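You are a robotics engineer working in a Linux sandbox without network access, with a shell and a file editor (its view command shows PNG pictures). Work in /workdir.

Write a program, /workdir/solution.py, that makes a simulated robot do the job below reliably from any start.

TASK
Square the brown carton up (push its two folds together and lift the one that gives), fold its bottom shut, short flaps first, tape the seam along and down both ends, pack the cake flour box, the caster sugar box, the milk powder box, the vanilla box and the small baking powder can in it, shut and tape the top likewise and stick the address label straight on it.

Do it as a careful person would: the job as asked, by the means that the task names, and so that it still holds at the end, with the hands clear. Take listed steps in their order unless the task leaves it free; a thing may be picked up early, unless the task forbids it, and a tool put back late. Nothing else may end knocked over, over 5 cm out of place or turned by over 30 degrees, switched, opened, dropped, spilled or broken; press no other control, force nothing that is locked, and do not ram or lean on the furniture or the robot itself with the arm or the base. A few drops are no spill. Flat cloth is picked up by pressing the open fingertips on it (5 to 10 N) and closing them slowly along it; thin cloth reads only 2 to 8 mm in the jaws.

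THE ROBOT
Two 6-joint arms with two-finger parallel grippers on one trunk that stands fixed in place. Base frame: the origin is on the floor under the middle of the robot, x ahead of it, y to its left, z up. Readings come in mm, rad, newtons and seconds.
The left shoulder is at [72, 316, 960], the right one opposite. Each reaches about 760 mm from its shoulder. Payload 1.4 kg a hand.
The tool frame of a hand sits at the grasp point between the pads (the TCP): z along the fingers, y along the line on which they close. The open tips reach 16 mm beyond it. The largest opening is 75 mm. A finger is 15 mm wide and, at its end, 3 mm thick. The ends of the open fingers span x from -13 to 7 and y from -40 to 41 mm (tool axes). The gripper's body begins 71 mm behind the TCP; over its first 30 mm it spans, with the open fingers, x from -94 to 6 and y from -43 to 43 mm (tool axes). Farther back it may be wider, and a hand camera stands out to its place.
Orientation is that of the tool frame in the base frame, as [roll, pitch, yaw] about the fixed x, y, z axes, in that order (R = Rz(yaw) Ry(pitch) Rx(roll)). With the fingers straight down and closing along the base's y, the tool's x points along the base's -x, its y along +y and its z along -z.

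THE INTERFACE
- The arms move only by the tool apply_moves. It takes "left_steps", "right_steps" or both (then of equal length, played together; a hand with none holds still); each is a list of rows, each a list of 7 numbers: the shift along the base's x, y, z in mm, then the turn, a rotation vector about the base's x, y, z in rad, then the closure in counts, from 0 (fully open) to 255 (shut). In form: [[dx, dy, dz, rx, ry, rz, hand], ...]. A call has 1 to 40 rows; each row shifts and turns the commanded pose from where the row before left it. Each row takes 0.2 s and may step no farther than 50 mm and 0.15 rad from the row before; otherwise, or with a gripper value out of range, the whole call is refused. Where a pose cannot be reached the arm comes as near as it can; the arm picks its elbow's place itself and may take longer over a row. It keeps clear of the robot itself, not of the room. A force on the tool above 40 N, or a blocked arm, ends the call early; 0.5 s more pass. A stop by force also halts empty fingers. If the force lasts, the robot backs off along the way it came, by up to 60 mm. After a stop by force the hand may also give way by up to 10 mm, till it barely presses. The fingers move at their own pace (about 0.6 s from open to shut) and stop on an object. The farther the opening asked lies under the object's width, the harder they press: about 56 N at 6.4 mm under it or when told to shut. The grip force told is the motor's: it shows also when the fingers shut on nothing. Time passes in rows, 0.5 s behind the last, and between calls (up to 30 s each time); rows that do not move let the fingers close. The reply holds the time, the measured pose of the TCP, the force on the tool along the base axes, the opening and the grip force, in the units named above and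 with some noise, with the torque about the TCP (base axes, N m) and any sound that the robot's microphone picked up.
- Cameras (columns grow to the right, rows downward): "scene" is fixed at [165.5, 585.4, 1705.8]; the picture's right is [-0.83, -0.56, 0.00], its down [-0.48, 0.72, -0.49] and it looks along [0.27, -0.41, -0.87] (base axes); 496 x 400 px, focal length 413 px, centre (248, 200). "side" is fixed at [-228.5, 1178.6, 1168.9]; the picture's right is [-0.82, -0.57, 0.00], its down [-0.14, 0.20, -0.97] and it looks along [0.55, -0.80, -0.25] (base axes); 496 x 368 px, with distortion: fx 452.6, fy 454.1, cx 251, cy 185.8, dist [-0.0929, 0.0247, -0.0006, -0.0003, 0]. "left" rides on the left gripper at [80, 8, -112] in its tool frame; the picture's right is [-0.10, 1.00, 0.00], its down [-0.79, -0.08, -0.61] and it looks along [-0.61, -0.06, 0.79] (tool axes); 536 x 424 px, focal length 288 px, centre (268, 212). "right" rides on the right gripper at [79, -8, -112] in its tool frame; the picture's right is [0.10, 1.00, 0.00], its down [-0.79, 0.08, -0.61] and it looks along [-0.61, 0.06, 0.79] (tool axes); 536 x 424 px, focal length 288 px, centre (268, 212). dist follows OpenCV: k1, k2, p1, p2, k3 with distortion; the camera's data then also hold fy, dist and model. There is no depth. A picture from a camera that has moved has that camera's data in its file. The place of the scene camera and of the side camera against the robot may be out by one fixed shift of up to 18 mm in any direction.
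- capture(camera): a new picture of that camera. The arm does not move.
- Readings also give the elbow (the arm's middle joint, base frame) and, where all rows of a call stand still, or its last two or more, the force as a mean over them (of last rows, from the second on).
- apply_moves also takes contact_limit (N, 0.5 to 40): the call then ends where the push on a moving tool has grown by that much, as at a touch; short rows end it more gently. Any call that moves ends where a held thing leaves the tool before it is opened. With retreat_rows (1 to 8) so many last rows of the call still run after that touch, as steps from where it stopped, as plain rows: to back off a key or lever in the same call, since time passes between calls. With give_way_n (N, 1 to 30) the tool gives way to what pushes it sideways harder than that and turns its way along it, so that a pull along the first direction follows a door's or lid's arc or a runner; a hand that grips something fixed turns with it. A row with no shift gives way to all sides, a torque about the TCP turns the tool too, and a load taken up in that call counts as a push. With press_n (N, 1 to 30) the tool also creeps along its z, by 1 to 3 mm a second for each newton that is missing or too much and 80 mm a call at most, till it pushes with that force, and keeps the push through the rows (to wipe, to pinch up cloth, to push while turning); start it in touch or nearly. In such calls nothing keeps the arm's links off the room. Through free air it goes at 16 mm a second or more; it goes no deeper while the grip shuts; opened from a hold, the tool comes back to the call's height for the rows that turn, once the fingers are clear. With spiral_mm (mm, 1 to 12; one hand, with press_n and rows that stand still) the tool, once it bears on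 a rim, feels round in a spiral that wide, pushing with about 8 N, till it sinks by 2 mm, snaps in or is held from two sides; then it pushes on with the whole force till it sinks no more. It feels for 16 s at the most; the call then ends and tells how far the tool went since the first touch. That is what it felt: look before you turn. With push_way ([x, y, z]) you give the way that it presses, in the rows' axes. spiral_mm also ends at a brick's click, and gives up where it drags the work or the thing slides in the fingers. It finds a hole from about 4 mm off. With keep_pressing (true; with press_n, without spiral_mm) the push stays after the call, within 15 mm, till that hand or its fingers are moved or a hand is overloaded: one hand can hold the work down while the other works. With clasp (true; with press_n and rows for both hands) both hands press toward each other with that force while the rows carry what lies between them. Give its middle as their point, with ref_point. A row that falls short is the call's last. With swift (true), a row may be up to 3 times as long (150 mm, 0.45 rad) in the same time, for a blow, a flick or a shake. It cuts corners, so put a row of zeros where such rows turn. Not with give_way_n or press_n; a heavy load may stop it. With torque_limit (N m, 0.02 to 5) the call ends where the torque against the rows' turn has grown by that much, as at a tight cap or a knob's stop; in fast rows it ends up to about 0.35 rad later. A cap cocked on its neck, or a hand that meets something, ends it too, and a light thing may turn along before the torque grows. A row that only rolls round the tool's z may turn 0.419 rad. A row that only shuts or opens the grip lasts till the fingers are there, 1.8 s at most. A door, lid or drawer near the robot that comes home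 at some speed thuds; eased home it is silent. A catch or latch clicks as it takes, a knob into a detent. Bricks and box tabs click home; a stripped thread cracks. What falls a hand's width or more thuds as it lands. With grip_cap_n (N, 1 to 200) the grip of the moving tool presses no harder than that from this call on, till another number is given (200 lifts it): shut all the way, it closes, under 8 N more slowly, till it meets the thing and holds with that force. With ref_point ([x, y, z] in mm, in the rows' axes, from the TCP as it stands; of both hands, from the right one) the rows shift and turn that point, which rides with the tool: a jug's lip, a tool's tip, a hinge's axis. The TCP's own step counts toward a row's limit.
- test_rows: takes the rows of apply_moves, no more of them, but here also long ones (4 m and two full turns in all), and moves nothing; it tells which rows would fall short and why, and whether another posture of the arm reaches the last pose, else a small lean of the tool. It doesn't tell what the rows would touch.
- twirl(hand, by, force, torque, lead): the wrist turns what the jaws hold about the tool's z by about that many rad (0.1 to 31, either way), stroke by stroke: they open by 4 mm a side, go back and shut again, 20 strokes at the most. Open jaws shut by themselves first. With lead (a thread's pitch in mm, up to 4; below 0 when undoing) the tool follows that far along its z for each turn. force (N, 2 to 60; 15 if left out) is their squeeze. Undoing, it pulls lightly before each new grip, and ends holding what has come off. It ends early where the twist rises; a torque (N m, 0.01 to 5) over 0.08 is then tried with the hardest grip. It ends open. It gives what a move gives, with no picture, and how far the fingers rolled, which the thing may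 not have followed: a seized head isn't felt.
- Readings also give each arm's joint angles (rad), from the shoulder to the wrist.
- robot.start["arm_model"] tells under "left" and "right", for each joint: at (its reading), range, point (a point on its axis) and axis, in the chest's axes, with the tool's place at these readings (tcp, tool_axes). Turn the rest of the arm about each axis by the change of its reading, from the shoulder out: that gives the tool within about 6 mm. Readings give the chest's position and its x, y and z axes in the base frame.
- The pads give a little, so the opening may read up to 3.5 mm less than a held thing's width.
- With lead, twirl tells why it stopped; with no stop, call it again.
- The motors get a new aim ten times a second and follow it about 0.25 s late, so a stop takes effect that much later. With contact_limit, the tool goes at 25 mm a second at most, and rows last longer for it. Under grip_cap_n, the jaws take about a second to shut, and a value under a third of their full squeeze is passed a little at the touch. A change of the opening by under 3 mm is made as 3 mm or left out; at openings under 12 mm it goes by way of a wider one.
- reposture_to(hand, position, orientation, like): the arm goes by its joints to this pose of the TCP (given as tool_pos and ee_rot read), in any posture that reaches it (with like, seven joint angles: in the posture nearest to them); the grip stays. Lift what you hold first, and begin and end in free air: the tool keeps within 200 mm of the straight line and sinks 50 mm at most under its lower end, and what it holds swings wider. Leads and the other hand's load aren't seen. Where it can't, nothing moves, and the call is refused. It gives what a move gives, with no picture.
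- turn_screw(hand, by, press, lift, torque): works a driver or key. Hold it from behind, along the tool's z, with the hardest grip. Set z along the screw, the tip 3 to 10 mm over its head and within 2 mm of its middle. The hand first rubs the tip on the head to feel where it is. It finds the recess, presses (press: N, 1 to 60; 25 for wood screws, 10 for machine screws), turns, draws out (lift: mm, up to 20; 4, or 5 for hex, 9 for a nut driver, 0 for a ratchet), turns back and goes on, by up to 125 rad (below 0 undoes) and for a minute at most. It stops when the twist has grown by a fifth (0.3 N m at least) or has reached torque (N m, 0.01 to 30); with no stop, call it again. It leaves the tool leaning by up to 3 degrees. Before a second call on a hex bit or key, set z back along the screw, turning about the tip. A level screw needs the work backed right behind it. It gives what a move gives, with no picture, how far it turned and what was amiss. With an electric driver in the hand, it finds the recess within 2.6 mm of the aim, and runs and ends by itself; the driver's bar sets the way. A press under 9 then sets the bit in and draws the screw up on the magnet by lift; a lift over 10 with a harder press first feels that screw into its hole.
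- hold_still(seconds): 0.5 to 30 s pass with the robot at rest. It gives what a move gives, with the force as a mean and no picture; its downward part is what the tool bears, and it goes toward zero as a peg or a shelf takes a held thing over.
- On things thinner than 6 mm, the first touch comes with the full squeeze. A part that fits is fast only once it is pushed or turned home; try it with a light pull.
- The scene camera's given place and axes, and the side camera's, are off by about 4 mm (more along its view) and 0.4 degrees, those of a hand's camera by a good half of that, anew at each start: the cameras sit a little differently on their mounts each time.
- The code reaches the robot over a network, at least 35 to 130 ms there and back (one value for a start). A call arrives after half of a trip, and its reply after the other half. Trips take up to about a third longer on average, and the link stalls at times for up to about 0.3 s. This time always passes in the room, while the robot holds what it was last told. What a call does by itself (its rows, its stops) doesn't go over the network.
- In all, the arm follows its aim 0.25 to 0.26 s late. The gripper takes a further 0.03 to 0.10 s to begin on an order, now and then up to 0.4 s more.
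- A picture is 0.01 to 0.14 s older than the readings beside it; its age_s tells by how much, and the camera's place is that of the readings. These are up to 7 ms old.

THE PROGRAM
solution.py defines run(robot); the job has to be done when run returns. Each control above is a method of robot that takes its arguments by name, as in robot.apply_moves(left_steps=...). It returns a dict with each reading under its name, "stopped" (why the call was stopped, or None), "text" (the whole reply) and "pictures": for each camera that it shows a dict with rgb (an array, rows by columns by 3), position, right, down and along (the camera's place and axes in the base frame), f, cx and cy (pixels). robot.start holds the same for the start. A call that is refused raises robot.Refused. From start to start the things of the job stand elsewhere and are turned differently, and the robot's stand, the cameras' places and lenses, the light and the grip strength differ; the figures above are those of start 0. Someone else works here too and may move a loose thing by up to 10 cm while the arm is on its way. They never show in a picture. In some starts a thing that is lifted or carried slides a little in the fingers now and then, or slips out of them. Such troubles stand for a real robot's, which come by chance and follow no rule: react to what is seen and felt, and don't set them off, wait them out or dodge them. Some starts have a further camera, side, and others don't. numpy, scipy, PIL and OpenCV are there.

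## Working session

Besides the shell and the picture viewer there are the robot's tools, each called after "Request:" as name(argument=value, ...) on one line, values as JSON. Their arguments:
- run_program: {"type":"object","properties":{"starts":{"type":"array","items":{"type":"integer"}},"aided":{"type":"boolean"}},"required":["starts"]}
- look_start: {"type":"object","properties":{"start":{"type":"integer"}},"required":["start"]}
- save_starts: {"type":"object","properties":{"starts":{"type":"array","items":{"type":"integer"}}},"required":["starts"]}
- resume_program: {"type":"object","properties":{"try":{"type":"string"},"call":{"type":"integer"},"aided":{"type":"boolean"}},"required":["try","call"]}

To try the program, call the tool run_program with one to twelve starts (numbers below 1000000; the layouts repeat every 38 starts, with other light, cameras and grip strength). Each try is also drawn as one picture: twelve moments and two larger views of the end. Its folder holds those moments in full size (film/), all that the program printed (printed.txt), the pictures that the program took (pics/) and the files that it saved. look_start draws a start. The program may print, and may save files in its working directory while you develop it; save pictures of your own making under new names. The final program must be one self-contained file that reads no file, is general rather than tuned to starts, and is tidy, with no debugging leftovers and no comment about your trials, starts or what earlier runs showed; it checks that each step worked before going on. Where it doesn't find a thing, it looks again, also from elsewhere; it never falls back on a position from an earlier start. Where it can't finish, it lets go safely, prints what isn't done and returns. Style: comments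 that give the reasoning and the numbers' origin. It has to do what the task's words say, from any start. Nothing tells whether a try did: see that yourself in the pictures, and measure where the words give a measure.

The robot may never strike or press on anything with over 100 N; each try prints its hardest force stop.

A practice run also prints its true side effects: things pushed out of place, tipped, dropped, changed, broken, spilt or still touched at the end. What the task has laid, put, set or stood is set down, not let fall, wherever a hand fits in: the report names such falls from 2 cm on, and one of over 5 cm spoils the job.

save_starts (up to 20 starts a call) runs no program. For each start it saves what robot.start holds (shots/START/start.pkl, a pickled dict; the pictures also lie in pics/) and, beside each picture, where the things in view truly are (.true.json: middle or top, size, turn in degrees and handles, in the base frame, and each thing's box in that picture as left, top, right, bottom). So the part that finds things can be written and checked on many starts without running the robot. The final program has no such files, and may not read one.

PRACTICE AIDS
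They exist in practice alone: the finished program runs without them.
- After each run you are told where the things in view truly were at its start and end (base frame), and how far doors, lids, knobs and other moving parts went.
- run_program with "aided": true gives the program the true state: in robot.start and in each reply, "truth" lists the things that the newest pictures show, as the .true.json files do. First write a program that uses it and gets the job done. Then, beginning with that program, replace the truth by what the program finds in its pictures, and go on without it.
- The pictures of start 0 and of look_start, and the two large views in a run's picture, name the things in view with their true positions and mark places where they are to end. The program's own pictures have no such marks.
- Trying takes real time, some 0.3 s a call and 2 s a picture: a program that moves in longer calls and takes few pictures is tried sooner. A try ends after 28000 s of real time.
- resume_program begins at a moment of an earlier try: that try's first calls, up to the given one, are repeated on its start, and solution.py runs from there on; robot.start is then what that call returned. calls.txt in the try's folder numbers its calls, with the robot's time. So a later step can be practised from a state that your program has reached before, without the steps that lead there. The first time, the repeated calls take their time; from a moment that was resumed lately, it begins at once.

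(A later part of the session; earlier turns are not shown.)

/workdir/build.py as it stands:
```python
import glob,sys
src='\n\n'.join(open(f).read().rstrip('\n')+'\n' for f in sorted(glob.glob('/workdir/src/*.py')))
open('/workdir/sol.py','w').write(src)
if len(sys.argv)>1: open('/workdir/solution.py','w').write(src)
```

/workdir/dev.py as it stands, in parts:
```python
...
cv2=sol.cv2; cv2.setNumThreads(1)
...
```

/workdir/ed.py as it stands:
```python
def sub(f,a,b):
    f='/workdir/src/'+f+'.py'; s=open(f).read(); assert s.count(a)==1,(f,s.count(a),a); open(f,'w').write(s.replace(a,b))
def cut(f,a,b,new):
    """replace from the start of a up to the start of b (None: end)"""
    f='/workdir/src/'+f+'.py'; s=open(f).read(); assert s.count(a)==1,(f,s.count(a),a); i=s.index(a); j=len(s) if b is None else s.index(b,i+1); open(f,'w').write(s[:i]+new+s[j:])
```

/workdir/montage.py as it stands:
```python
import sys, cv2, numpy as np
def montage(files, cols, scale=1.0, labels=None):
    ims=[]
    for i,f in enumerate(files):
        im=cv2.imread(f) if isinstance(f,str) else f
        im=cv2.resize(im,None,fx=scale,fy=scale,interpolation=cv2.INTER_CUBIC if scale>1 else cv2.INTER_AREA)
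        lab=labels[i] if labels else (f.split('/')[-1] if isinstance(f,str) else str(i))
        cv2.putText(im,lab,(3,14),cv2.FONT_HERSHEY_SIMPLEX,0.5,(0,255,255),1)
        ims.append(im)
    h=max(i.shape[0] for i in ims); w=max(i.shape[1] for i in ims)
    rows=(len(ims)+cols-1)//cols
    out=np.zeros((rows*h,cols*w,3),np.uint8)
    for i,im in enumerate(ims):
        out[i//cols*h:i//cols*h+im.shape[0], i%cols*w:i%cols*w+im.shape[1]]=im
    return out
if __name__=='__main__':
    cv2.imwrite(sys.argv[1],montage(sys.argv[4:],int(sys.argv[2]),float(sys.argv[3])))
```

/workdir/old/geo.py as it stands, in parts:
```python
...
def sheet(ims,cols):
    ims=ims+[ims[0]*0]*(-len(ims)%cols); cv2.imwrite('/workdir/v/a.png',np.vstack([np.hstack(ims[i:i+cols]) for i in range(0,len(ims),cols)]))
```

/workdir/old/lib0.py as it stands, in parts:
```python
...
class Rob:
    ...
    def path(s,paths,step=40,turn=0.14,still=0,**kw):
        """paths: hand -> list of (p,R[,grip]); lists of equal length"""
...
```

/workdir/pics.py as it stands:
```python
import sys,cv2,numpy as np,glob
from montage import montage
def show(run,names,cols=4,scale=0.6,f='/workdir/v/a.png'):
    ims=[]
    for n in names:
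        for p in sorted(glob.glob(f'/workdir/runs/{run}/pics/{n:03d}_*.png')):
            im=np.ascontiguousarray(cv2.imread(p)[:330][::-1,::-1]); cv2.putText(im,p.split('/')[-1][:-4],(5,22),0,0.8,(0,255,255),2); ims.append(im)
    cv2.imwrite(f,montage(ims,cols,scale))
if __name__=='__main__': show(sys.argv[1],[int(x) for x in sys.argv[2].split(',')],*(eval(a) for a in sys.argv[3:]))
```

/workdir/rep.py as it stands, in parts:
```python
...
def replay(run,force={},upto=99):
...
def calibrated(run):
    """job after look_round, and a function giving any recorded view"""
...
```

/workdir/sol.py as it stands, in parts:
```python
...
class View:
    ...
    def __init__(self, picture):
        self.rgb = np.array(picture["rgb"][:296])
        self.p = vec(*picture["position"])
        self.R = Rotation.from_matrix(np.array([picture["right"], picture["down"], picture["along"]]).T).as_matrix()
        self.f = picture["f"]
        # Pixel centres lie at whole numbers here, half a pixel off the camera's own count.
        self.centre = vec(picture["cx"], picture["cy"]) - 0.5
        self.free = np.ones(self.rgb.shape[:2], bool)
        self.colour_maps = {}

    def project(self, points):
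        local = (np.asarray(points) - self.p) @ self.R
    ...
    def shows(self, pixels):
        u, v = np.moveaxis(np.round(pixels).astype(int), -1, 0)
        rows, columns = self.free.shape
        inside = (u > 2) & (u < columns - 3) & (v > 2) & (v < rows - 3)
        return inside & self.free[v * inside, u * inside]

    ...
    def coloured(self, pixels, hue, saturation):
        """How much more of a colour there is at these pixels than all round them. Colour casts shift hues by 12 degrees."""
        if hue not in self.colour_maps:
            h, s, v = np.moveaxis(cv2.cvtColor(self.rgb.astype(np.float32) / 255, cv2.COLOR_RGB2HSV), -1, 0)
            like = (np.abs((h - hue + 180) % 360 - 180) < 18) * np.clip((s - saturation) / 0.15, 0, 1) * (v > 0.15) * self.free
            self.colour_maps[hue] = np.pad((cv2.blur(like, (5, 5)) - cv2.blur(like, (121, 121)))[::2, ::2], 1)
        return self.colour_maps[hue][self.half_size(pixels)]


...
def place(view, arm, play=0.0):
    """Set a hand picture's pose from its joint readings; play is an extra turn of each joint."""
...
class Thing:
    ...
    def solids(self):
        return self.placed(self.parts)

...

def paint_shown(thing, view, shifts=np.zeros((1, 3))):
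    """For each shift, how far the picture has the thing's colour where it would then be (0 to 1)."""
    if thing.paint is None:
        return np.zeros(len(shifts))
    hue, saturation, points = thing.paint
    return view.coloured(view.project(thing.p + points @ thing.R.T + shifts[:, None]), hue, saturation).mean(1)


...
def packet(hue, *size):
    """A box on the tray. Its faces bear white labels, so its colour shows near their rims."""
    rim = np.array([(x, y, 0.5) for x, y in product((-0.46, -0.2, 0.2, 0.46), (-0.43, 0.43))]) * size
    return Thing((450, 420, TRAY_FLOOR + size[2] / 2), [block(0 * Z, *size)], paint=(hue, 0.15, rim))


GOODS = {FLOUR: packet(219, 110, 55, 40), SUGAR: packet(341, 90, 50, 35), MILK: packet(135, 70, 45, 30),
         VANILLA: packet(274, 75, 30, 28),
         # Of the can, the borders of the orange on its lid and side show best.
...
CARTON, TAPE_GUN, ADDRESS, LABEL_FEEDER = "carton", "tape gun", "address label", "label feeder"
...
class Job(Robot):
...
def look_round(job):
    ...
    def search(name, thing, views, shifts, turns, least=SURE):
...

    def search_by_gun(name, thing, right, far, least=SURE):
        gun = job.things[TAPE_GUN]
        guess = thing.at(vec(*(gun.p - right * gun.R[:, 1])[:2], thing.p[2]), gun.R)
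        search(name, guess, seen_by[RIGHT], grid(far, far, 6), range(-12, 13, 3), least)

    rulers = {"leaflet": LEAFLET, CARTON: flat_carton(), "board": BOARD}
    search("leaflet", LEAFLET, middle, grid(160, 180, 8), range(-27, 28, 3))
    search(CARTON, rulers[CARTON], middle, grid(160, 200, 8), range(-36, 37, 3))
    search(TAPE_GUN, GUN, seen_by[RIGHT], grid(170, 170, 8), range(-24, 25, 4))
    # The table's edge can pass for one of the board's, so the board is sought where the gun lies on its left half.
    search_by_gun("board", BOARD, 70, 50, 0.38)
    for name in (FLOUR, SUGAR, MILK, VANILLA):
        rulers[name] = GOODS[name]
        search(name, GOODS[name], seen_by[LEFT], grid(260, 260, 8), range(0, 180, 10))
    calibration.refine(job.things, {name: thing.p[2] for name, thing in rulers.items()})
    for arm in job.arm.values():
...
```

```bash
cd /workdir && cat rp.sh; sed -n 1,120p rep.py; ls runs/125_start322/pics | head -50; cat runs/125_start322/printed.txt | head -40
```

```text
# replay and wait for the end: rp.sh run [force]
cd /workdir; export OPENBLAS_NUM_THREADS=1; python3 rep.py "$@" 2>&1 | cat
# replay of a self-contained run from its saved pictures: the arms go where aimed, pictures come as recorded
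import sys,os,glob,json,pickle,importlib.util,time
import numpy as np
np.set_printoptions(precision=1,suppress=True,linewidth=170)
import dev, sol
from dev import brief, bare, where, MER
from sol import *
dev.MOVES=open("/dev/null","w")
class End(Exception): pass
TRIAL=[]
stays0=sol.stays
def _stays(*a):
    # try the computed verdict in a child; if the recorded pictures then don't follow, take the other one
    v=stays0(*a)
    if TRIAL: os.write(TRIAL[0],b'k'); TRIAL.clear()
    r,w=os.pipe(); sys.stdout.flush()
    if os.fork()==0: os.close(r); TRIAL[:]=w,3; return v
    os.close(w)
    if os.read(r,1): os._exit(0)
    print('   (flipped verdict at %d to %s)'%(J.link.n,not v)); return not v
sol.stays=_stays
class Link:
    def __init__(s,run):
        s.dir=glob.glob(f'/workdir/runs/{run}*')[0]; n=s.dir.split('start')[-1]
        s.start=pickle.load(open(f'/workdir/shots/{n}/start.pkl','rb')); s.truth={}; s.last={}; s.n=0; s.clock=0
        s.files=sorted((int(os.path.basename(f).split('_')[0]),f) for f in glob.glob(s.dir+'/pics/*.png')); s.files=[f for f in s.files if f[0]]
        s.mount={}
        for h in SIDE:
            a=Arm(h,s.start); v=View(s.start['pictures'][h]); p,R=a.read_pose; s.mount[h]=R.T@(v.p-p),R.T@v.R
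    def hold_still(s,seconds): pass
    def peek(s,hand):
        if not s.files: raise End('no more pictures')
        n,f=s.files[0]
        if hand not in os.path.basename(f) and TRIAL: os._exit(3)
        if hand not in os.path.basename(f): raise End('diverged at %s, wanted %s'%(f,hand))
        d=json.load(open(f[:-3]+'json')); d['rgb']=cv2.imread(f)[...,::-1]; return d
    def capture(s,camera):
        d=s.peek(camera); s.n=s.files.pop(0)[0]; return dict(pictures={camera:d})
class Rep(Job):
    def send(s,rows,**k):
        for h in rows:
            a=s.arm[h]; a.grip=rows[h][-1][2]; a.command=rows[h][-1][:2]; a.q=a.reading_for(a.aim); a.read_pose=pose_at(h,a.q); a.width=75*(1-a.grip/255)
            if a.held is not None and len(a.held)>4 and a.grip==SHUT: a.width=40 if h==LEFT else 22*(TAPE_GUN not in s.things)
        s.heard='rip'
    def settle(s,*a,**k): pass
    def restate(s,a): a.astray=False
    def look(s,h):
        v=View(s.link.peek(h)); a=s.arm[h]; m=s.link.mount[h]; R=v.R@m[1].T; a.read_pose=v.p-R@m[0],R; a.q=joints_for(h,*a.read_pose)[0]
        e=np.linalg.norm(a.pose()[0]-a.aim[0])
        if e>25 and s.things: print('   (pose off %.0f at %d)'%(e,s.link.files[0][0]))
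        if TRIAL:
            if e>90: os._exit(3)
            TRIAL[1]-=1
            if TRIAL[1]<0: os.write(TRIAL[0],b'k'); TRIAL.clear()
        return Job.look(s,h)
PHYS=('fingers missed','not on the folds','slipped','did not give','did not go down','ran off','caught the feeder')
FORCE={}
def _require(good,t):
    f=sys._getframe(1).f_code.co_name
    if any(w in str(t) for w in PHYS):
        for (lo,hi),w in list(FORCE.items()):
            if w in t and lo<=J.link.n<=hi: del FORCE[lo,hi]; raise Trouble(t)
    elif not good: raise Trouble(t)
sol.require=_require; sol.has_gun=lambda a:True; sol.has_good=lambda j,n:not any(lo<=j.link.n<=hi and 'missed it' in w for (lo,hi),w in LOST.items())
LOST={}
def forced(name):
    f0=getattr(sol,name)
    def f(job,*a):
        r=f0(job,*a)
        for (lo,hi),w in list(FORCE.items()):
            if w==name and lo<=job.link.n<=hi: del FORCE[lo,hi]; raise Trouble('forced '+name)
        return r
    setattr(sol,name,f)
forced('tape_up_wall')
def replay(run,force={},upto=99):
    global J
    FORCE.update(force); LOST.update(force); out='/workdir/runs/rep_start'+run.split('start')[-1]; os.makedirs(out,exist_ok=True); os.chdir(out); dev.MOVES=open('moves.txt','w')
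    sys.stdout=open('log.txt','w',buffering=1); J=job=Rep(Link(run))
    try:
        for k,(name,step) in enumerate(STEPS[:upto]):
            dev.VIEWS.clear(); step(job); print('==',name,job.link.n)
            if k==0: dev.record('survey',job); print({n:brief(t) for n,t in job.things.items()})
    except (End,Trouble) as e: print('END',repr(e))
    else: print('END')
    if TRIAL: os.write(TRIAL[0],b'k')
def calibrated(run):
    """job after look_round, and a function giving any recorded view"""
    global J
    J=job=Rep(Link(run)); files=list(job.link.files); look_round(job)
    def view(n,width=0):
        job.link.files=[f for f in files if f[0]>=n]; h=LEFT if 'left' in os.path.basename(job.link.files[0][1]) else RIGHT
        o=job.arm[OTHER[h]]; o.aim=PARKED[OTHER[h]]; job.arm[h].width=width; th,job.things=job.things,{}
        v=job.look(h); job.things=th; v.tool=job.arm[h].pose(); return v
    return job,view
if __name__=='__main__': replay(sys.argv[1],*map(eval,sys.argv[2:]))
000_left.json
000_left.png
000_right.json
000_right.png
000_scene.json
000_scene.png
000_side.json
000_side.png
003_left.json
003_left.png
004_right.json
004_right.png
006_left.json
006_left.png
007_right.json
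007_right.png
010_left.json
010_left.png
011_right.json
011_right.png
013_left.json
013_left.png
014_right.json
014_right.png
017_left.json
017_left.png
018_right.json
018_right.png
020_left.json
020_left.png
021_right.json
021_right.png
024_left.json
024_left.png
025_right.json
025_right.png
028_left.json
028_left.png
029_right.json
029_right.png
031_left.json
031_left.png
032_right.json
032_right.png
036_left.json
036_left.png
040_left.json
040_left.png
044_left.json
044_left.png
Stopped: the milk powder box is not to be seen. Not done: finding the things, readying the tape gun, squaring the carton up, standing it up, folding the bottom shut, taping the bottom, turning the carton over, packing, folding the top shut, taping the top, sticking the label on, putting the tape gun back.
```

```bash
cd /workdir && python3 pics.py 125_start322 3,6,10,13,17,20 3 1.0 && grep -n "def look" -A32 src/b_robot.py
```

```text
270:    def look(self, hand):
271-        """A picture from a hand's camera, placed by the arm's true pose."""
272-        arm = self.arm[hand]
273-        view = View(self.link.capture(camera=hand)["pictures"][hand])
274-        p, R = arm.read_pose
275-        view.hand, view.q, view.torque = hand, arm.q, own_weight(hand, arm.q) + arm.load_torque(arm.q)
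276-        view.on_tool = R.T @ (view.p - p), R.T @ view.R
277-        place(view, arm)
278-        other = self.arm[OTHER[hand]]
279-        view.free = clear_of_fingers(view.rgb.shape[:2], arm.width) & clear_of(view, other.balls() + [0, 0, 0, 14])
280-        if arm.held is not None:
281-            view.free &= clear_of(view, carried(arm.held, *arm.pose()))
282-        return view
283-
284-
285-def place(view, arm, play=0.0):
286-    """Set a hand picture's pose from its joint readings; play is an extra turn of each joint."""
287-    p, R = pose_at(view.hand, view.q + arm.offset + arm.give * view.torque + play)
288-    view.p = p + R @ (view.on_tool[0] + arm.mount[:3])
289-    view.R = R @ turned(arm.mount[3:]) @ view.on_tool[1]
290-    # How far the camera may yet be shifted and turned: by the joints' play, and by 1 mm and 0.1 degrees more.
291-    by_play = camera_slopes(view)[0] * PLAY_SPREAD
292-    view.doubt = by_play @ by_play.T + np.diag(np.repeat([1, np.radians(0.1)], 3) ** 2)
293-
294-
295-def clear_of_fingers(shape, width):
296-    """Where a hand's picture is not hidden by its own gripper (outlines read off such pictures)."""
297-    hidden = np.zeros(shape, np.uint8)
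298-    inward = 2.0 * (75 - width) / 2
299-    for side in (-1, 1):
300-        outline = [(76 - inward, 156), (58 - inward, 172), (58 - 1.3 * inward, 300), (250 - 2.2 * inward, 300)]
301-        cv2.fillConvexPoly(hidden, np.int32([(268 + side * u, v) for u, v in outline]), 1)
302-    return hidden == 0
```

View /workdir/v/a.png

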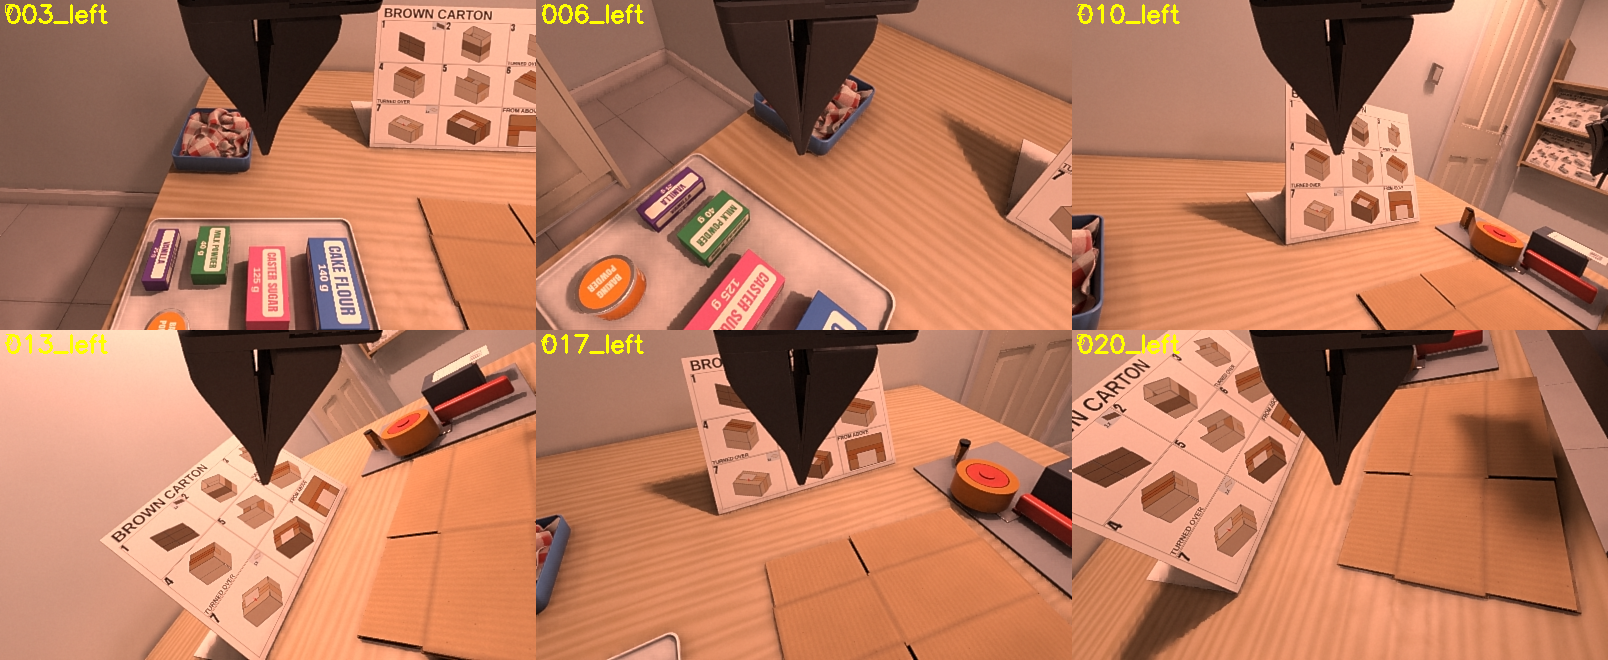

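```bash
cd /workdir && cat > cast.py <<'E'
import glob,cv2,numpy as np,os
rows=[]
for d in sorted(glob.glob('runs/1[0-2]*_start*')):
    for h in ('left','right'):
        fs=sorted(glob.glob(d+'/pics/0[0-3]*_%s.png'%h))[1:9]
        if len(fs)<8: continue
        m=np.mean([cv2.imread(f)[:296].reshape(-1,3).mean(0)[::-1] for f in fs],0)
        rows.append((h,round(m[0]/m[1],2),round(m[2]/m[1],2),int(m[1]),d[5:],os.path.exists('shots/'+d.split('start')[-1])))
for h in ('left','right'):
    r=sorted([x for x in rows if x[0]==h],key=lambda x:x[1]/x[2]); print(len(r))
    for x in r[:7]+r[-7:]: print(x)
    r=sorted(r,key=lambda x:x[1]*x[2]); print('green/magenta')
    for x in r[:4]+r[-4:]: print(x)
E
python3 cast.py; sed -n 1,60p dev.py; cat shots/322/pics/000_scene.true.json | head -c 1500; grep -n "class Arm" -A28 src/b_robot.py; grep -n "\.rgb" src/*.py
```

```text
80
('left', np.float64(1.04), np.float64(0.95), 127, '118_start302', False)
('left', np.float64(1.03), np.float64(0.94), 130, '123_start321', True)
('left', np.float64(1.05), np.float64(0.95), 161, '105_start291', True)
('left', np.float64(1.06), np.float64(0.94), 145, '123_start311', False)
('left', np.float64(1.06), np.float64(0.93), 133, '102_start284', False)
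('left', np.float64(1.06), np.float64(0.93), 133, '104_start284', False)
('left', np.float64(1.05), np.float64(0.92), 136, '101_start277', False)
('left', np.float64(1.14), np.float64(0.86), 135, '125_start323', False)
('left', np.float64(1.13), np.float64(0.85), 134, '105_start293', True)
('left', np.float64(1.13), np.float64(0.85), 132, '125_start333', False)
('left', np.float64(1.15), np.float64(0.86), 110, '105_start296', True)
('left', np.float64(1.16), np.float64(0.83), 147, '101_start282', False)
('left', np.float64(1.15), np.float64(0.81), 152, '123_start313', False)
('left', np.float64(1.51), np.float64(0.77), 122, '125_start322', True)
green/magenta
('left', np.float64(1.09), np.float64(0.85), 159, '105_start290', True)
('left', np.float64(1.08), np.float64(0.86), 146, '105_start288', True)
('left', np.float64(1.15), np.float64(0.81), 152, '123_start313', False)
('left', np.float64(1.09), np.float64(0.86), 144, '123_start315', True)
('left', np.float64(1.1), np.float64(0.93), 140, '118_start299', False)
('left', np.float64(1.12), np.float64(0.92), 135, '123_start318', True)
('left', np.float64(1.09), np.float64(0.95), 122, '118_start307', False)
('left', np.float64(1.51), np.float64(0.77), 122, '125_start322', True)
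80
('right', np.float64(1.04), np.float64(0.98), 142, '105_start291', True)
('right', np.float64(1.05), np.float64(0.97), 161, '118_start302', False)
('right', np.float64(1.05), np.float64(0.94), 174, '102_start284', False)
('right', np.float64(1.05), np.float64(0.94), 174, '104_start284', False)
('right', np.float64(1.05), np.float64(0.93), 162, '125_start329', False)
('right', np.float64(1.07), np.float64(0.94), 146, '101_start279', False)
('right', np.float64(1.07), np.float64(0.94), 145, '104_start279', False)
('right', np.float64(1.16), np.float64(0.85), 163, '105_start293', True)
('right', np.float64(1.15), np.float64(0.84), 140, '101_start270', True)
('right', np.float64(1.15), np.float64(0.84), 140, '102_start270', True)
('right', np.float64(1.16), np.float64(0.84), 138, '102_start285', False)
('right', np.float64(1.19), np.float64(0.85), 151, '123_start310', True)
('right', np.float64(1.18), np.float64(0.84), 140, '118_start298', True)
('right', np.float64(1.19), np.float64(0.8), 122, '102_start247', False)
green/magenta
('right', np.float64(1.05), np.float64(0.88), 198, '105_start288', True)
('right', np.float64(1.09), np.float64(0.85), 130, '123_start313', False)
('right', np.float64(1.07), np.float64(0.87), 162, '123_start314', True)
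('right', np.float64(1.08), np.float64(0.88), 140, '118_start301', True)
('right', np.float64(1.12), np.float64(0.92), 136, '101_start277', False)
('right', np.float64(1.12), np.float64(0.92), 141, '102_start274', False)
('right', np.float64(1.11), np.float64(0.93), 162, '101_start281', False)
('right', np.float64(1.11), np.float64(0.93), 140, '123_start318', True)
# development harness: runs sol.STEPS with logging against the truth, checkpoints, saved views
import sys,pickle,os,glob,time,traceback
import numpy as np
np.set_printoptions(precision=1,suppress=True,linewidth=170)
import sol
from scipy.optimize import least_squares
cv2=sol.cv2; cv2.setNumThreads(1)
from sol import *
KNOWN=('clock','left_','right_','chest','left joints allow','right joints allow','stops so far')
OPT=dict(override=False,verbose=False,scene=False)
class Link:
    def __init__(s,robot,n=0): s.r=robot; s.start=robot.start; s.Refused=robot.Refused; s.n=n; s.truth={}; s.last={}; s.clock=robot.start.get('clock',0)
    def __getattr__(s,name):
        f=getattr(s.r,name)
        def call(**kw):
            try: r=f(**kw)
            except Exception as e: print('   ! refused',s.n,where(),str(e)[:200]); raise
            s.n+=1; s.clock=r.get('clock',s.clock)
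            if name=='capture': s.last={t['name']:t for t in r.get('truth') or []}; s.truth.update(s.last)
            else:
                s.truth={}
                x=[l for l in r['text'].split('\n') if not l.startswith(KNOWN)]
                if x: print('   !',s.n,where(),' | '.join(x)[:200],file=MOVES if all(l.startswith('heard: rip') or l=='heard: snap' for l in x) else sys.stdout)
            return r
        return call
SKIP={'call','send','play','follow','lead','lead_both','shift','grip','travel','settle','pictures','locate','locate_with','bring','approach','look','confirm','where','_follow','_locate','_look','_confirm','<lambda>','<listcomp>','<dictcomp>','_require','require','_choose','choose','go','_send'}
def where():
    f=sys._getframe(1)
    while f.f_back and f.f_code.co_name in SKIP: f=f.f_back
    return '%s:%d'%(f.f_code.co_name,f.f_lineno-f.f_code.co_firstlineno)
FR=[np.zeros(3),np.eye(3)]
def to_arm(p): return FR[1]@vec(*p)+FR[0]
TNAME={CAN:'small baking powder can',TAPE_GUN:'red tape gun',**{n:n for n in (FLOUR,SUGAR,MILK,VANILLA,ADDRESS)}}
def fit_frame(job,T):
    P=[(vec(*T[t]['centre']),job.things[n].p,n) for n,t in TNAME.items() if t in T and n in job.things]
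    if 'brown carton' in T: w=job.carton.wall(NEAR); P.append((vec(*T['brown carton']['centre']),w[0]+1.75*w[1],CARTON))
    r=lambda x:np.ravel([(rot(Z,x[2]+1e-9)@a-b)[:2]+x[:2] for a,b,_ in P])
    x=least_squares(r,np.zeros(3),loss='soft_l1').x; FR[:]=vec(*x[:2],0),rot(Z,x[2]+1e-9)
    print('frame',x,' '.join('%s(%.0f,%.0f)'%(p[2].split()[-2 if 'box' in p[2] else -1],*e) for p,e in zip(P,r(x).reshape(-1,2))))
def variants(c): return [c,c.ends_swapped(),c.faces_swapped(),c.faces_swapped().ends_swapped()]
WN={'front':NEAR,'back':FAR,'left':LEFT,'right':RIGHT}
def true_carton(T,guess):
    obs=[((UP if n.split()[3]=='bottom' else DOWN,WN[n.split()[2]]),to_arm(t['pivot']),FR[1]@vec(*t['axis']),t['now']) for n,t in T.items() if n.endswith('flap')]
    if len(obs)<2: return None
    w=[T['brown carton '+n]['now'] if n!='back wall' else 180-T['brown carton '+n]['now'] for n in ('left wall','right wall','back wall') if 'brown carton '+n in T]
    best=None
    for k,g in enumerate(variants(guess)):
        c=g.but(skew=w[0] if w else g.skew,flaps={**g.flaps,**{o[0]:o[3] for o in obs}})
        def res(x):
            d=c.changed(x); o=[]
            for (e,wl),p,a,_ in obs:
                cr,way,n=d.flap(wl,0,e); o+=[cr+1.75*n-p,60*(cross(n,way)-a)]
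            return np.r_[np.ravel(o),x[3:]*.005]
        s=least_squares(res,np.zeros(6)); cost=np.linalg.norm(s.x[3:])/57+np.abs(s.fun).max()/20
        if best is None or cost<best[0]:
            t=variants(c.changed(s.x))[k]; mark=variants(g.but(flaps={**dict.fromkeys(FLAPS,0),**{o[0]:1 for o in obs}}))[k]
            t.seen=[key for key in FLAPS if mark.flaps[key]]; t.has_skew=bool(w); t.res=np.abs(s.fun).max(); best=cost,t
    return best[1]
def true_thing(name,T,guess):
    if name==CARTON: return true_carton(T,guess)
{"time_s": 0.0, "things": [{"name": "brown carton", "centre": [338.0, 49.0, 742.0], "size": [220.0, 101.0, 4.0], "yaw": -96.0, "tilt": 0, "foot_top_z": [740.0, 743.0]}, {"name": "cake flour box", "centre": [307.0, 325.0, 764.0], "size": [110.0, 55.0, 40.0], "yaw": -178.0, "tilt": 0, "foot_top_z": [744.0, 784.0], "box": [276, 226, 315, 275]}, {"name": "brown carton inside", "top": [294.0, 53.0, 818.0], "size": [208.0, 138.0], "yaw": -96.0}, {"name": "caster sugar box", "centre": [304.0, 410.0, 761.0], "size": [90.0, 50.0, 35.0], "yaw": -178.0, "tilt": 0, "foot_top_z": [744.0, 779.0], "box": [309, 244, 343, 287]}, {"name": "milk powder box", "centre": [346.0, 489.0, 759.0], "size": [70.0, 45.0, 30.0], "yaw": -178.0, "tilt": 0, "foot_top_z": [744.0, 774.0], "box": [334, 276, 364, 313]}, {"name": "vanilla box", "centre": [338.0, 557.0, 758.0], "size": [75.0, 30.0, 28.0], "yaw": -178.0, "tilt": 0, "foot_top_z": [744.0, 772.0], "box": [364, 288, 389, 324]}, {"name": "small baking powder can", "centre": [242.0, 518.0, 764.0], "size": [50.0, 50.0, 40.0], "yaw": -178.0, "tilt": 0, "foot_top_z": [744.0, 784.0], "box": [364, 253, 388, 278]}, {"name": "address label", "centre": [320.0, -459.0, 823.0], "size": [76.0, 114.0, 0.0], "yaw": -90.0, "tilt": 0, "foot_top_z":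 [822.0, 824.0], "box": [43, 112, 88, 142]}, {"name": "brown carton left bottom flap", "centre": [257.0, 92.0, 748.0], "handles": [[225.0, 71.0, 749.0]], "moves": "turns", "axis": [-0.1, -0.99, 0.03], "pivot": [295.0, 89.0, 720:class Arm:
21-    """What is known of one arm: how its true joints differ from the read ones, and its command."""
22-
23-    def __init__(self, hand, reading):
24-        self.hand = hand
25-        self.offset = np.zeros(6)    # true minus read joint angles, found from pictures
26-        self.give = GEAR_GIVE.copy()
27-        self.mount = np.zeros(6)     # error of the camera's stated place (mm) and turn (rad), tool axes
28-        self.bias = np.zeros(6)      # lag that friction and load don't explain, learnt at the place of work
29-        self.way = np.zeros(6)       # the direction in which each joint moved last
30-        self.load = (0.0, np.zeros(3))    # weight (N) in the hand and its centre in tool axes
31-        self.held = None             # its shape, as balls in tool axes
32-        self.push = np.zeros(3)      # force (N) that it is to exert
33-        self.touch = vec(-3, 0, 16)  # the point, in tool axes, with which it does so
34-        self.grip = jaws(reading[hand + "_grip_width"])
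35-        self.read(reading)
36-        self.command = self.read_pose
37-        self.astray = False          # whether the robot has changed the command to one that it does not tell
38-        self.aim = self.pose()
39-
40-    def read(self, reading):
41-        h = self.hand
42-        self.read_pose = (vec(*reading[h + "_tool_pos"]), Rotation.from_euler("xyz", reading[h + "_ee_rot"]).as_matrix())
43-        self.q = joints_for(h, *self.read_pose)[0]
44-        self.force = vec(*reading.get(h + "_mean force", reading[h + "_contact_force"]))
45-        self.width = reading[h + "_grip_width"]
46-
47-    def load_torque(self, q):
48-        return torques(self.hand, q, -self.load[0] * Z, self.load[1]) - torques(self.hand, q, self.push, self.touch)
src/a_base.py:159:        self.rgb = np.array(picture["rgb"][:296])
src/a_base.py:165:        self.free = np.ones(self.rgb.shape[:2], bool)
src/a_base.py:185:        logs = np.log(cv2.GaussianBlur(self.rgb.astype(np.float32), (0, 0), 0.6) + 20)
src/a_base.py:213:            h, s, v = np.moveaxis(cv2.cvtColor(self.rgb.astype(np.float32) / 255, cv2.COLOR_RGB2HSV), -1, 0)
src/b_robot.py:279:        view.free = clear_of_fingers(view.rgb.shape[:2], arm.width) & clear_of(view, other.balls() + [0, 0, 0, 14])
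src/c_calib.py:8:        keys, marks = sift.detectAndCompute(cv2.cvtColor(view.rgb, cv2.COLOR_RGB2GRAY), view.free.astype(np.uint8))
src/j_tape.py:229:        rgb = cv2.remap(cv2.blur(view.rgb, (3, 3)), np.float32(pixels), None, cv2.INTER_LINEAR) + 10.0
```

```bash
cd /workdir && sed -n 212,245p src/j_tape.py; grep -n "def survey" -A32 src/c_calib.py; python3 pics.py 125_start322 0,24,28,31,36,44 3 0.8
```

```text
    for along in (-55, -15, STRIP_END):
        require(roller_offset(job)[2] > -4, "the roller ran off the top")
        if along == STRIP_END:
            # By now the tape holds the flaps, and the left hand is in the gun's way.
            job.lead(LEFT, (*left.aim, 0 * Z), shifted(left.aim, 40 * (Z + job.carton.along)), speed=100)
            job.travel({LEFT: PARKED[LEFT]})
        aside -= 0.7 * (roller_offset(job) @ job.carton.away - seam)
        down = np.clip(down + 0.7 * (7 - GUN_WEIGHT - right.force[2]), 6, 13)
        job.lead(RIGHT, rolling(job, (along, 10, 10), aside, 1, down), speed=60, wait=2)
    job.lead(RIGHT, *(rolling(job, place, aside) for place in CUTTING), speed=100, wait=1)


def tape_on(views, points, across, normal):
    """For each point of a line on the card, whether there is tape: it is far less blue than the card 44 mm to either side."""
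    shown = np.zeros(len(points), bool)
    for view in views:
        pixels = view.project(points[:, None] + np.outer((-14, -8, 8, 14, -48, -40, 40, 48), across))
        rgb = cv2.remap(cv2.blur(view.rgb, (3, 3)), np.float32(pixels), None, cv2.INTER_LINEAR) + 10.0
        blueness = np.log(rgb[..., 2] / rgb[..., 0])
        facing = unit(view.p - points[0]) @ normal > 0.2
        shown |= facing & view.shows(pixels).all(1) & (np.median(blueness[:, 4:], 1) - np.median(blueness[:, :4], 1) > 0.15)
    return shown


def check_strip(job):
    """The strip is to run from 40 mm down the right end to beyond the middle of the top."""
    carton, views = job.locate(CARTON), []
    corner = carton.top - (LONG / 2 + CARD) * carton.along
    for swing, along in ((45, 85), (15, 45), (70, 120)):
        views += job.pictures(corner + along * carton.along - 10 * Z, [RIGHT], swing, 420)
        on_top = tape_on(views, corner + np.outer(range(10, 131, 10), carton.along), carton.away, Z)
        on_wall = tape_on(views, corner - np.outer(range(12, 41, 7), Z), carton.away, -carton.along)
        if on_top.all() and on_wall.all():
            break
173:def survey_pose(hand, place, tilt, toward, roll):
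174-    s = SIDE[hand]
175-    return vec(*place) * [1, s, 1], pointing(tilt, s * toward, s * roll)
176-
177-
178:def survey(robot):
179-    """Look over the table from all survey postures and calibrate the arms from the pictures."""
180-    views = []
181-    for arm in robot.arm.values():
182-        arm.grip = SHUT    # shut fingers hide less of the picture
183-    for posture in SURVEY:
184-        robot.swing({hand: survey_pose(hand, *posture) for hand in SIDE}, speed=160, wait=2)
185-        views += [robot.look(hand) for hand in SIDE]
186-    calibration = Calibration(robot.arm, views)
187-    calibration.solve()
188-    for arm in robot.arm.values():
189-        arm.aim = arm.pose()
190-    return calibration
```

View /workdir/v/a.png

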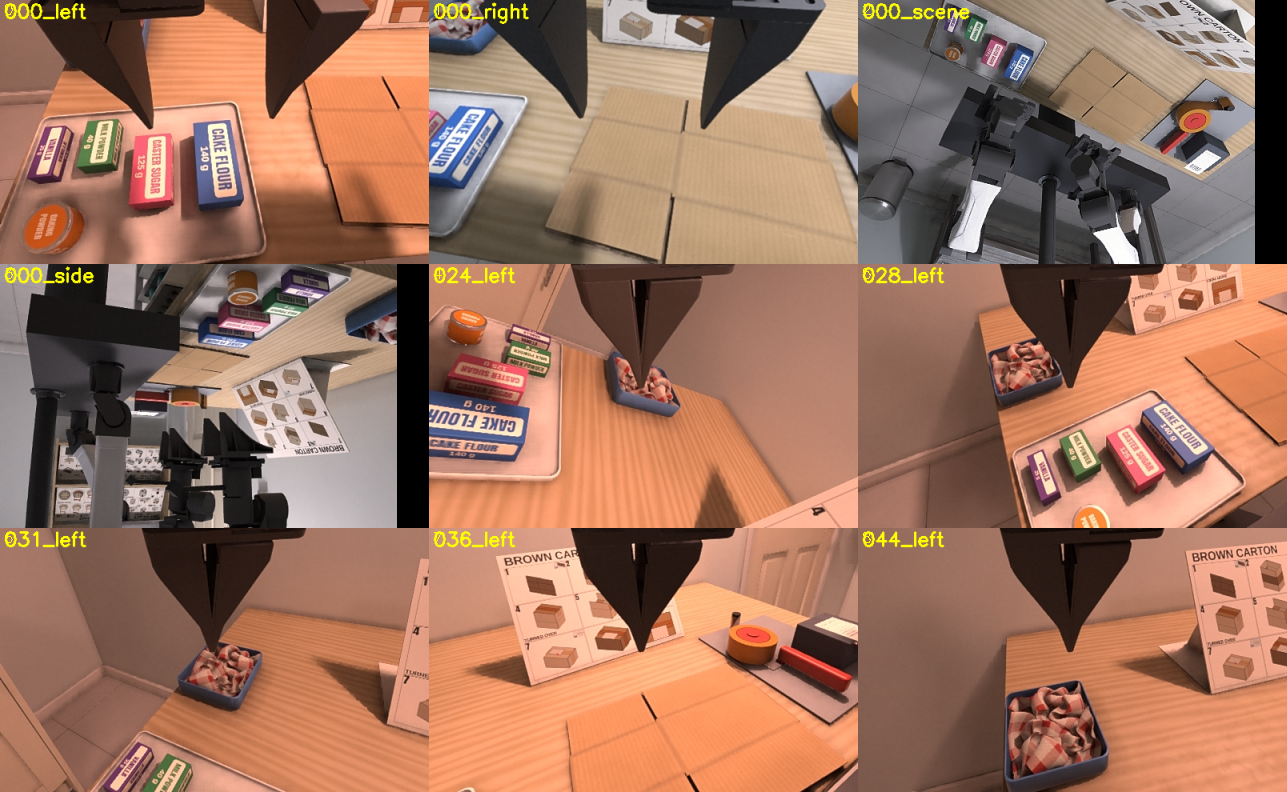

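Request:
save_starts(starts=[302,311,313,323,333,307])

```text
shots/302: start.pkl, pics/000_scene.true.json, pics/000_right.true.json, pics/000_left.true.json, pics/000_side.true.json
shots/311: start.pkl, pics/000_scene.true.json, pics/000_right.true.json, pics/000_left.true.json, pics/000_side.true.json
shots/313: start.pkl, pics/000_scene.true.json, pics/000_right.true.json, pics/000_left.true.json, pics/000_side.true.json
shots/323: start.pkl, pics/000_scene.true.json, pics/000_right.true.json, pics/000_left.true.json, pics/000_side.true.json
shots/333: start.pkl, pics/000_scene.true.json, pics/000_right.true.json, pics/000_left.true.json, pics/000_side.true.json
shots/307: start.pkl, pics/000_scene.true.json, pics/000_right.true.json, pics/000_left.true.json, pics/000_side.true.json
```

```bash
cd /workdir && cat > e1.py <<'E'
from ed import *
sub('a_base','''        self.colour_maps = {}

    def project''','''        self.white, self.colour_maps = np.ones(3), {}

    def project''')
sub('a_base','''        """How much more of a colour there is at these pixels than all round them. Colour casts shift hues by 12 degrees."""
        if hue not in self.colour_maps:
            h, s, v = np.moveaxis(cv2.cvtColor(self.rgb.astype(np.float32) / 255, cv2.COLOR_RGB2HSV), -1, 0)''',
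'''        """How much more of a colour there is at these pixels than all round them. Shade and glare shift hues by 12 degrees."""
        if hue not in self.colour_maps:
            h, s, v = np.moveaxis(cv2.cvtColor(np.float32(self.rgb / self.white / 255), cv2.COLOR_RGB2HSV), -1, 0)''')
sub('b_robot','''        self.bias = np.zeros(6) ''','''        self.white = np.ones(3)      # how the camera shows white; all its pictures share this array
        self.bias = np.zeros(6) ''')
sub('b_robot','''        view.on_tool = R.T @ (view.p - p), R.T @ view.R
        place(view, arm)''','''        view.on_tool, view.white = (R.T @ (view.p - p), R.T @ view.R), arm.white
        place(view, arm)''')
sub('c_sight','''def paint_shown(''','''def paper_colour(sheet, views):
    """A camera's colour cast: how it shows a printed sheet that is mostly white. Pixels that are clipped tell nothing."""
    points = sheet.p + (np.array(list(product([0], *[np.linspace(-0.45, 0.45, 30)] * 2))) * sheet.size) @ sheet.R.T
    colours = [np.ones((20, 3))]    # so that a glimpse of the sheet decides nothing
    for view in views:
        pixels = view.project(points)
        u, v = np.round(pixels[view.shows(pixels)]).astype(int).T
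        seen = view.rgb[v, u] + 1.0
        paper = seen[np.argsort(seen.sum(1))[len(seen) // 2:]]
        colours.append((paper / paper.mean(1, keepdims=True))[paper.max(1) < 250])
    return np.median(np.vstack(colours), 0)


def paint_shown(''')
sub('g_job','''    search(CARTON, rulers[CARTON]''','''    for hand, views in seen_by.items():
        job.arm[hand].white[:] = paper_colour(*job.things["leaflet"].solids(), views)
    search(CARTON, rulers[CARTON]''')
E
PYTHONPATH=/workdir python3 e1.py && python3 build.py && cat > wb.py <<'E'
import sys,json,glob
import rep,sol
from sol import *
run=sys.argv[1]; out=[]
f0=sol.found
def f(thing,views,*a,**k):
    g,s=f0(thing,views,*a,**k); t='%.2f'%s
    if thing.paint is not None:
        hs=[]
        for wb in (0,1):
            c=[]
            for v in views:
                px=v.project(g.p+g.paint[2]@g.R.T); u,w=np.round(px[v.shows(px)]).astype(int).T; c+=list(v.rgb[w,u]/(v.white if wb else 1)/255)
            h=cv2.cvtColor(np.float32(c)[None],cv2.COLOR_RGB2HSV)[0] if c else np.zeros((1,3)); h=h[np.argsort(h[:,1])[len(h)//2:]]
            hs.append('%+.0f/%.2f'%(np.median((h[:,0]-g.paint[0]+180)%360-180),np.median(h[:,1])))
        t+='(h%d %s>%s @%.0f,%.0f)'%(g.paint[0],*hs,*g.p[:2])
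    out.append(t); return g,s
sol.found=f
try: job,_=rep.calibrated(run)
except Exception as e: out.append(repr(e)); job=rep.J
print(run,*[np.round(a.white*100) for a in job.arm.values()],' '.join(out))
E
export OPENBLAS_NUM_THREADS=1; time (echo 125_start322 118_start302 123_start313 123_start321 118_start298 105_start291 | tr ' ' '\n' | xargs -P2 -n1 python3 wb.py)
```

```text
118_start302 [ 99. 100. 102.] [ 98.  99. 103.] 0.72 0.58 0.84(h0 -1/0.59>+1/0.60 @456,-275) 0.56 0.82(h219 -0/0.68>-1/0.67 @445,330) 0.86(h341 -9/0.49>-7/0.50 @431,413) 0.83(h135 +13/0.49>+11/0.48 @462,497) 0.77(h274 -14/0.45>-12/0.44 @447,564) 0.73(h28 +2/0.73>+1/0.73 @354,511) 0.75 0.84(h0 -0/0.60>+1/0.61 @457,-274) 0.71 0.62 0.66
   (pose off 181 at 40)
125_start322 [132.  92.  77.] [101.  99. 100.] 0.72 0.44 0.48 0.83(h0 +1/0.62>+1/0.62 @413,-307) 0.55 0.84(h219 +10/0.36>+1/0.63 @300,326) 0.87(h341 +13/0.65>-7/0.49 @294,411) 0.84(h135 -40/0.43>+8/0.49 @335,491) 0.81(h274 +58/0.54>-5/0.47 @326,559) 0.59(h28 -5/0.84>+6/0.73 @230,517) 0.73 0.83(h0 +1/0.63>+1/0.63 @413,-307) 0.74 0.67 End('diverged at /workdir/runs/125_start322/pics/044_left.png, wanted right')
123_start321 [ 99. 100. 101.] [103. 100.  97.] 0.69 0.55 0.91(h0 +2/0.65>+2/0.64 @509,-222) 0.63 0.86(h219 -0/0.63>-0/0.62 @485,318) 0.78(h341 -7/0.46>-5/0.47 @479,403) 0.66(h135 +10/0.43>+9/0.42 @520,481) 0.57(h274 -17/0.28>-14/0.27 @513,549) 0.64(h28 +1/0.64>+0/0.65 @420,511) 0.66 0.91(h0 +2/0.65>+2/0.63 @508,-224) 0.82 0.69 0.64
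123_start313 [110. 101.  89.] [105. 102.  93.] 0.73 0.55 0.92(h0 +5/0.68>+2/0.65 @516,-242) 0.61 0.76(h219 -2/0.53>+0/0.62 @450,370) 0.87(h341 +7/0.52>-6/0.48 @452,454) 0.79(h135 -14/0.39>+4/0.45 @497,530) 0.69(h274 +34/0.26>-8/0.30 @495,600) 0.69(h28 +1/0.76>+4/0.70 @394,565) 0.68 0.92(h0 +5/0.69>+3/0.65 @518,-240) 0.79 0.62 0.67
105_start291 [ 99.  99. 102.] [ 97.  99. 104.] 0.68 0.57 0.87(h0 -1/0.59>+1/0.61 @467,-304) 0.60 0.90(h219 -0/0.67>-1/0.66 @514,365) 0.93(h341 -10/0.47>-7/0.48 @427,366) 0.89(h135 +14/0.50>+11/0.50 @350,413) 0.86(h274 -13/0.49>-11/0.48 @282,409) 0.58(h28 +5/0.55>+6/0.56 @316,310) 0.72 0.87(h0 -1/0.59>+0/0.61 @468,-304) 0.76 0.62 0.69
118_start298 [104. 101.  96.] [109. 100.  91.] 0.72 0.61 0.86(h0 +5/0.68>+2/0.62 @493,-294) 0.59 0.91(h219 -2/0.64>-0/0.67 @413,347) 0.96(h341 +0/0.47>-6/0.46 @499,338) 0.87(h135 +1/0.39>+8/0.41 @570,285) 0.73(h274 +0/0.31>-8/0.35 @637,283) 0.72(h28 +1/0.75>+1/0.73 @615,382) 0.72 0.87(h0 +5/0.69>+3/0.63 @494,-294) 0.74 0.64 0.64
real	1m52.925s
user	3m38.709s
sys	0m3.859s
```

```bash
cd /workdir && cat > e2.py <<'E'
from ed import *
sub('e_things','packet(341,','packet(335,')
sub('e_things','packet(135,','packet(143,')
sub('e_things','packet(274,','packet(265,')
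E
PYTHONPATH=/workdir python3 e2.py && python3 build.py x && python3 lint.py; grep -n "def look_inside" -A40 src/l_pack.py; grep -n "LEAFLET" src/*.py
export OPENBLAS_NUM_THREADS=1; cat > wb2.py <<'E'
import sys,os
import rep,sol
from sol import *
f0=sol.found
def f(thing,views,*a,**k):
    g,s=f0(thing,views,*a,**k)
    if thing.paint is not None and thing.paint[0]:
        hs=[]
        for wb in (0,1):
            c=[]
            for v in views:
                px=v.project(g.p+g.paint[2]@g.R.T); u,w=np.round(px[v.shows(px)]).astype(int).T; c+=list(v.rgb[w,u]/(v.white if wb else 1)/255)
            h=cv2.cvtColor(np.float32(c)[None],cv2.COLOR_RGB2HSV)[0] if c else np.zeros((1,3)); h=h[np.argsort(np.abs((h[:,0]-g.paint[0]+180)%360-180))[:max(len(h)//2,1)]]
            hs.append('%+.0f/%.2f'%(np.median((h[:,0]-g.paint[0]+180)%360-180),np.median(h[:,1])))
        print('WB',sys._getframe(1).f_code.co_name,'%.2f (h%d %s>%s @%.0f,%.0f)'%(s,g.paint[0],*hs,*g.p[:2]))
    return g,s
sol.found=f
rep.replay(sys.argv[1],{},8)
E
time (echo 123_start313 123_start311 | tr ' ' '\n' | timeout 400 xargs -P2 -n1 python3 wb2.py | cat); for n in 313 311; do grep -E "^WB|^END|^==" runs/rep_start$n/log.txt; done
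```

```text
unused []
unused members set()
unused in refined {'views', 'others'}
3186 lines; over 130: 0
182:def look_inside(job, name):
183-    """Look down into the carton, along its seam: for the good in its place, then anywhere.
184-
185-    The walls hide much of it, so a low merit will do; an empty place gives up to 0.22, and the whole floor 0.32.
186-    """
187-    carton, views = job.carton, []
188-    swing = azimuth(carton.along) - job.bearing(LEFT, carton.p)
189-    for more, far, turns, least in ((0, 24, range(-12, 13, 4), 0.27), (-15, 150, range(0, 180, 10), 0.36)):
190-        views += job.pictures(carton.p - 20 * Z, [LEFT], swing + more, 340, 65)
191-        good, sure = found(slot(carton, name), views, bulk_of(job.things, name), grid(far, far, 6), turns)
192-        if sure >= least and carton.encloses(good.p):
193-            return note_packed(job, name)
194-    raise Trouble(f"the {name} is not to be seen")
195-
196-
197-def pack(job, name):
198-    waiting = [other for other in SLOTS if other not in job.packed]
199-    arrange(job, packing(job, [name]), packing(job, waiting[1:]))
200-    arm, size, good = job.arm[LEFT], size_of(name), job.things[name]
201-    lean, pitch, offset, spare, turn, cant, righted = way_in(job, name)
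202-    grasp, before, over = picking(good, pitch, offset, turn, cant, righted)
203-    depth = 17 + size[1] / 2 * sind(abs(cant))
204-    held = Box(*hold_of(good, goods_grasp(good, pitch - righted, offset, depth)), size)
205-    arm.grip, arm.touch = jaws(size[1] + spare), 0 * Z
206-    job.approach({LEFT: over}, name)
207-    job.lead(LEFT, before, wait=1)
208-    job.settle(LEFT, tries=2)
209-    job.lead(LEFT, grasp, speed=60, wait=1)
210-    try:
211-        job.grip({LEFT: SHUT}, wait=6, grip_cap_n=GOODS_GRIP)
212-        require(has_good(job, name), "the fingers missed it")
213-        # The goods weigh about as much as water does, less two fifths.
214-        arm.held, arm.load = np.column_stack([held.corners(), np.full(8, 4)]), (size.prod() / 170000, held.p)
215-        del job.room.things[name]
216-        job.lead(LEFT, before, over, speed=100)
217-        stow(job, name, lean, (pitch, offset, depth))
218-        require(has_good(job, name), "it slipped out of the fingers")
219-    except Trouble:
220-        if has_good(job, name):
221-            job.withdraw()
222-            job.travel({LEFT: over})
src/e_things.py:25:LEAFLET = Thing((660, 60, TABLE), [Box(rot(Y, 30) @ vec(1, 0, 148.5), rot(Y, 30), (2, 420, 297))],
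src/g_job.py:261:    rulers = {"leaflet": LEAFLET, CARTON: flat_carton(), "board": BOARD}
src/g_job.py:262:    search("leaflet", LEAFLET, middle, grid(160, 180, 8), range(-27, 28, 3))
WB search 0.76 (h219 -1/0.47>+0/0.62 @450,370)
WB search 0.87 (h335 +13/0.52>+0/0.48 @452,454)
WB search 0.79 (h143 -22/0.39>-3/0.44 @497,530)
WB search 0.69 (h265 +43/0.25>+1/0.30 @495,600)
WB search 0.69 (h28 +1/0.76>+2/0.65 @394,565)
== finding the things 39
== readying the tape gun 58
== squaring the carton up 97
== standing it up 116
== folding the bottom shut 204
== taping the bottom 346
== turning the carton over 367
== packing 515
END
WB search 0.78 (h219 -0/0.66>-0/0.65 @560,415)
WB search 0.89 (h335 +0/0.47>-0/0.47 @474,417)
WB search 0.93 (h143 +2/0.47>+2/0.48 @398,464)
WB search 0.88 (h265 -0/0.48>-1/0.48 @329,460)
WB search 0.69 (h28 +2/0.56>+2/0.58 @362,359)
== finding the things 39
== readying the tape gun 53
== squaring the carton up 110
== standing it up 129
== folding the bottom shut 226
== taping the bottom 369
== turning the carton over 390
== packing 539
END
real	2m5.145s
user	1m13.884s
sys	0m1.204s
```

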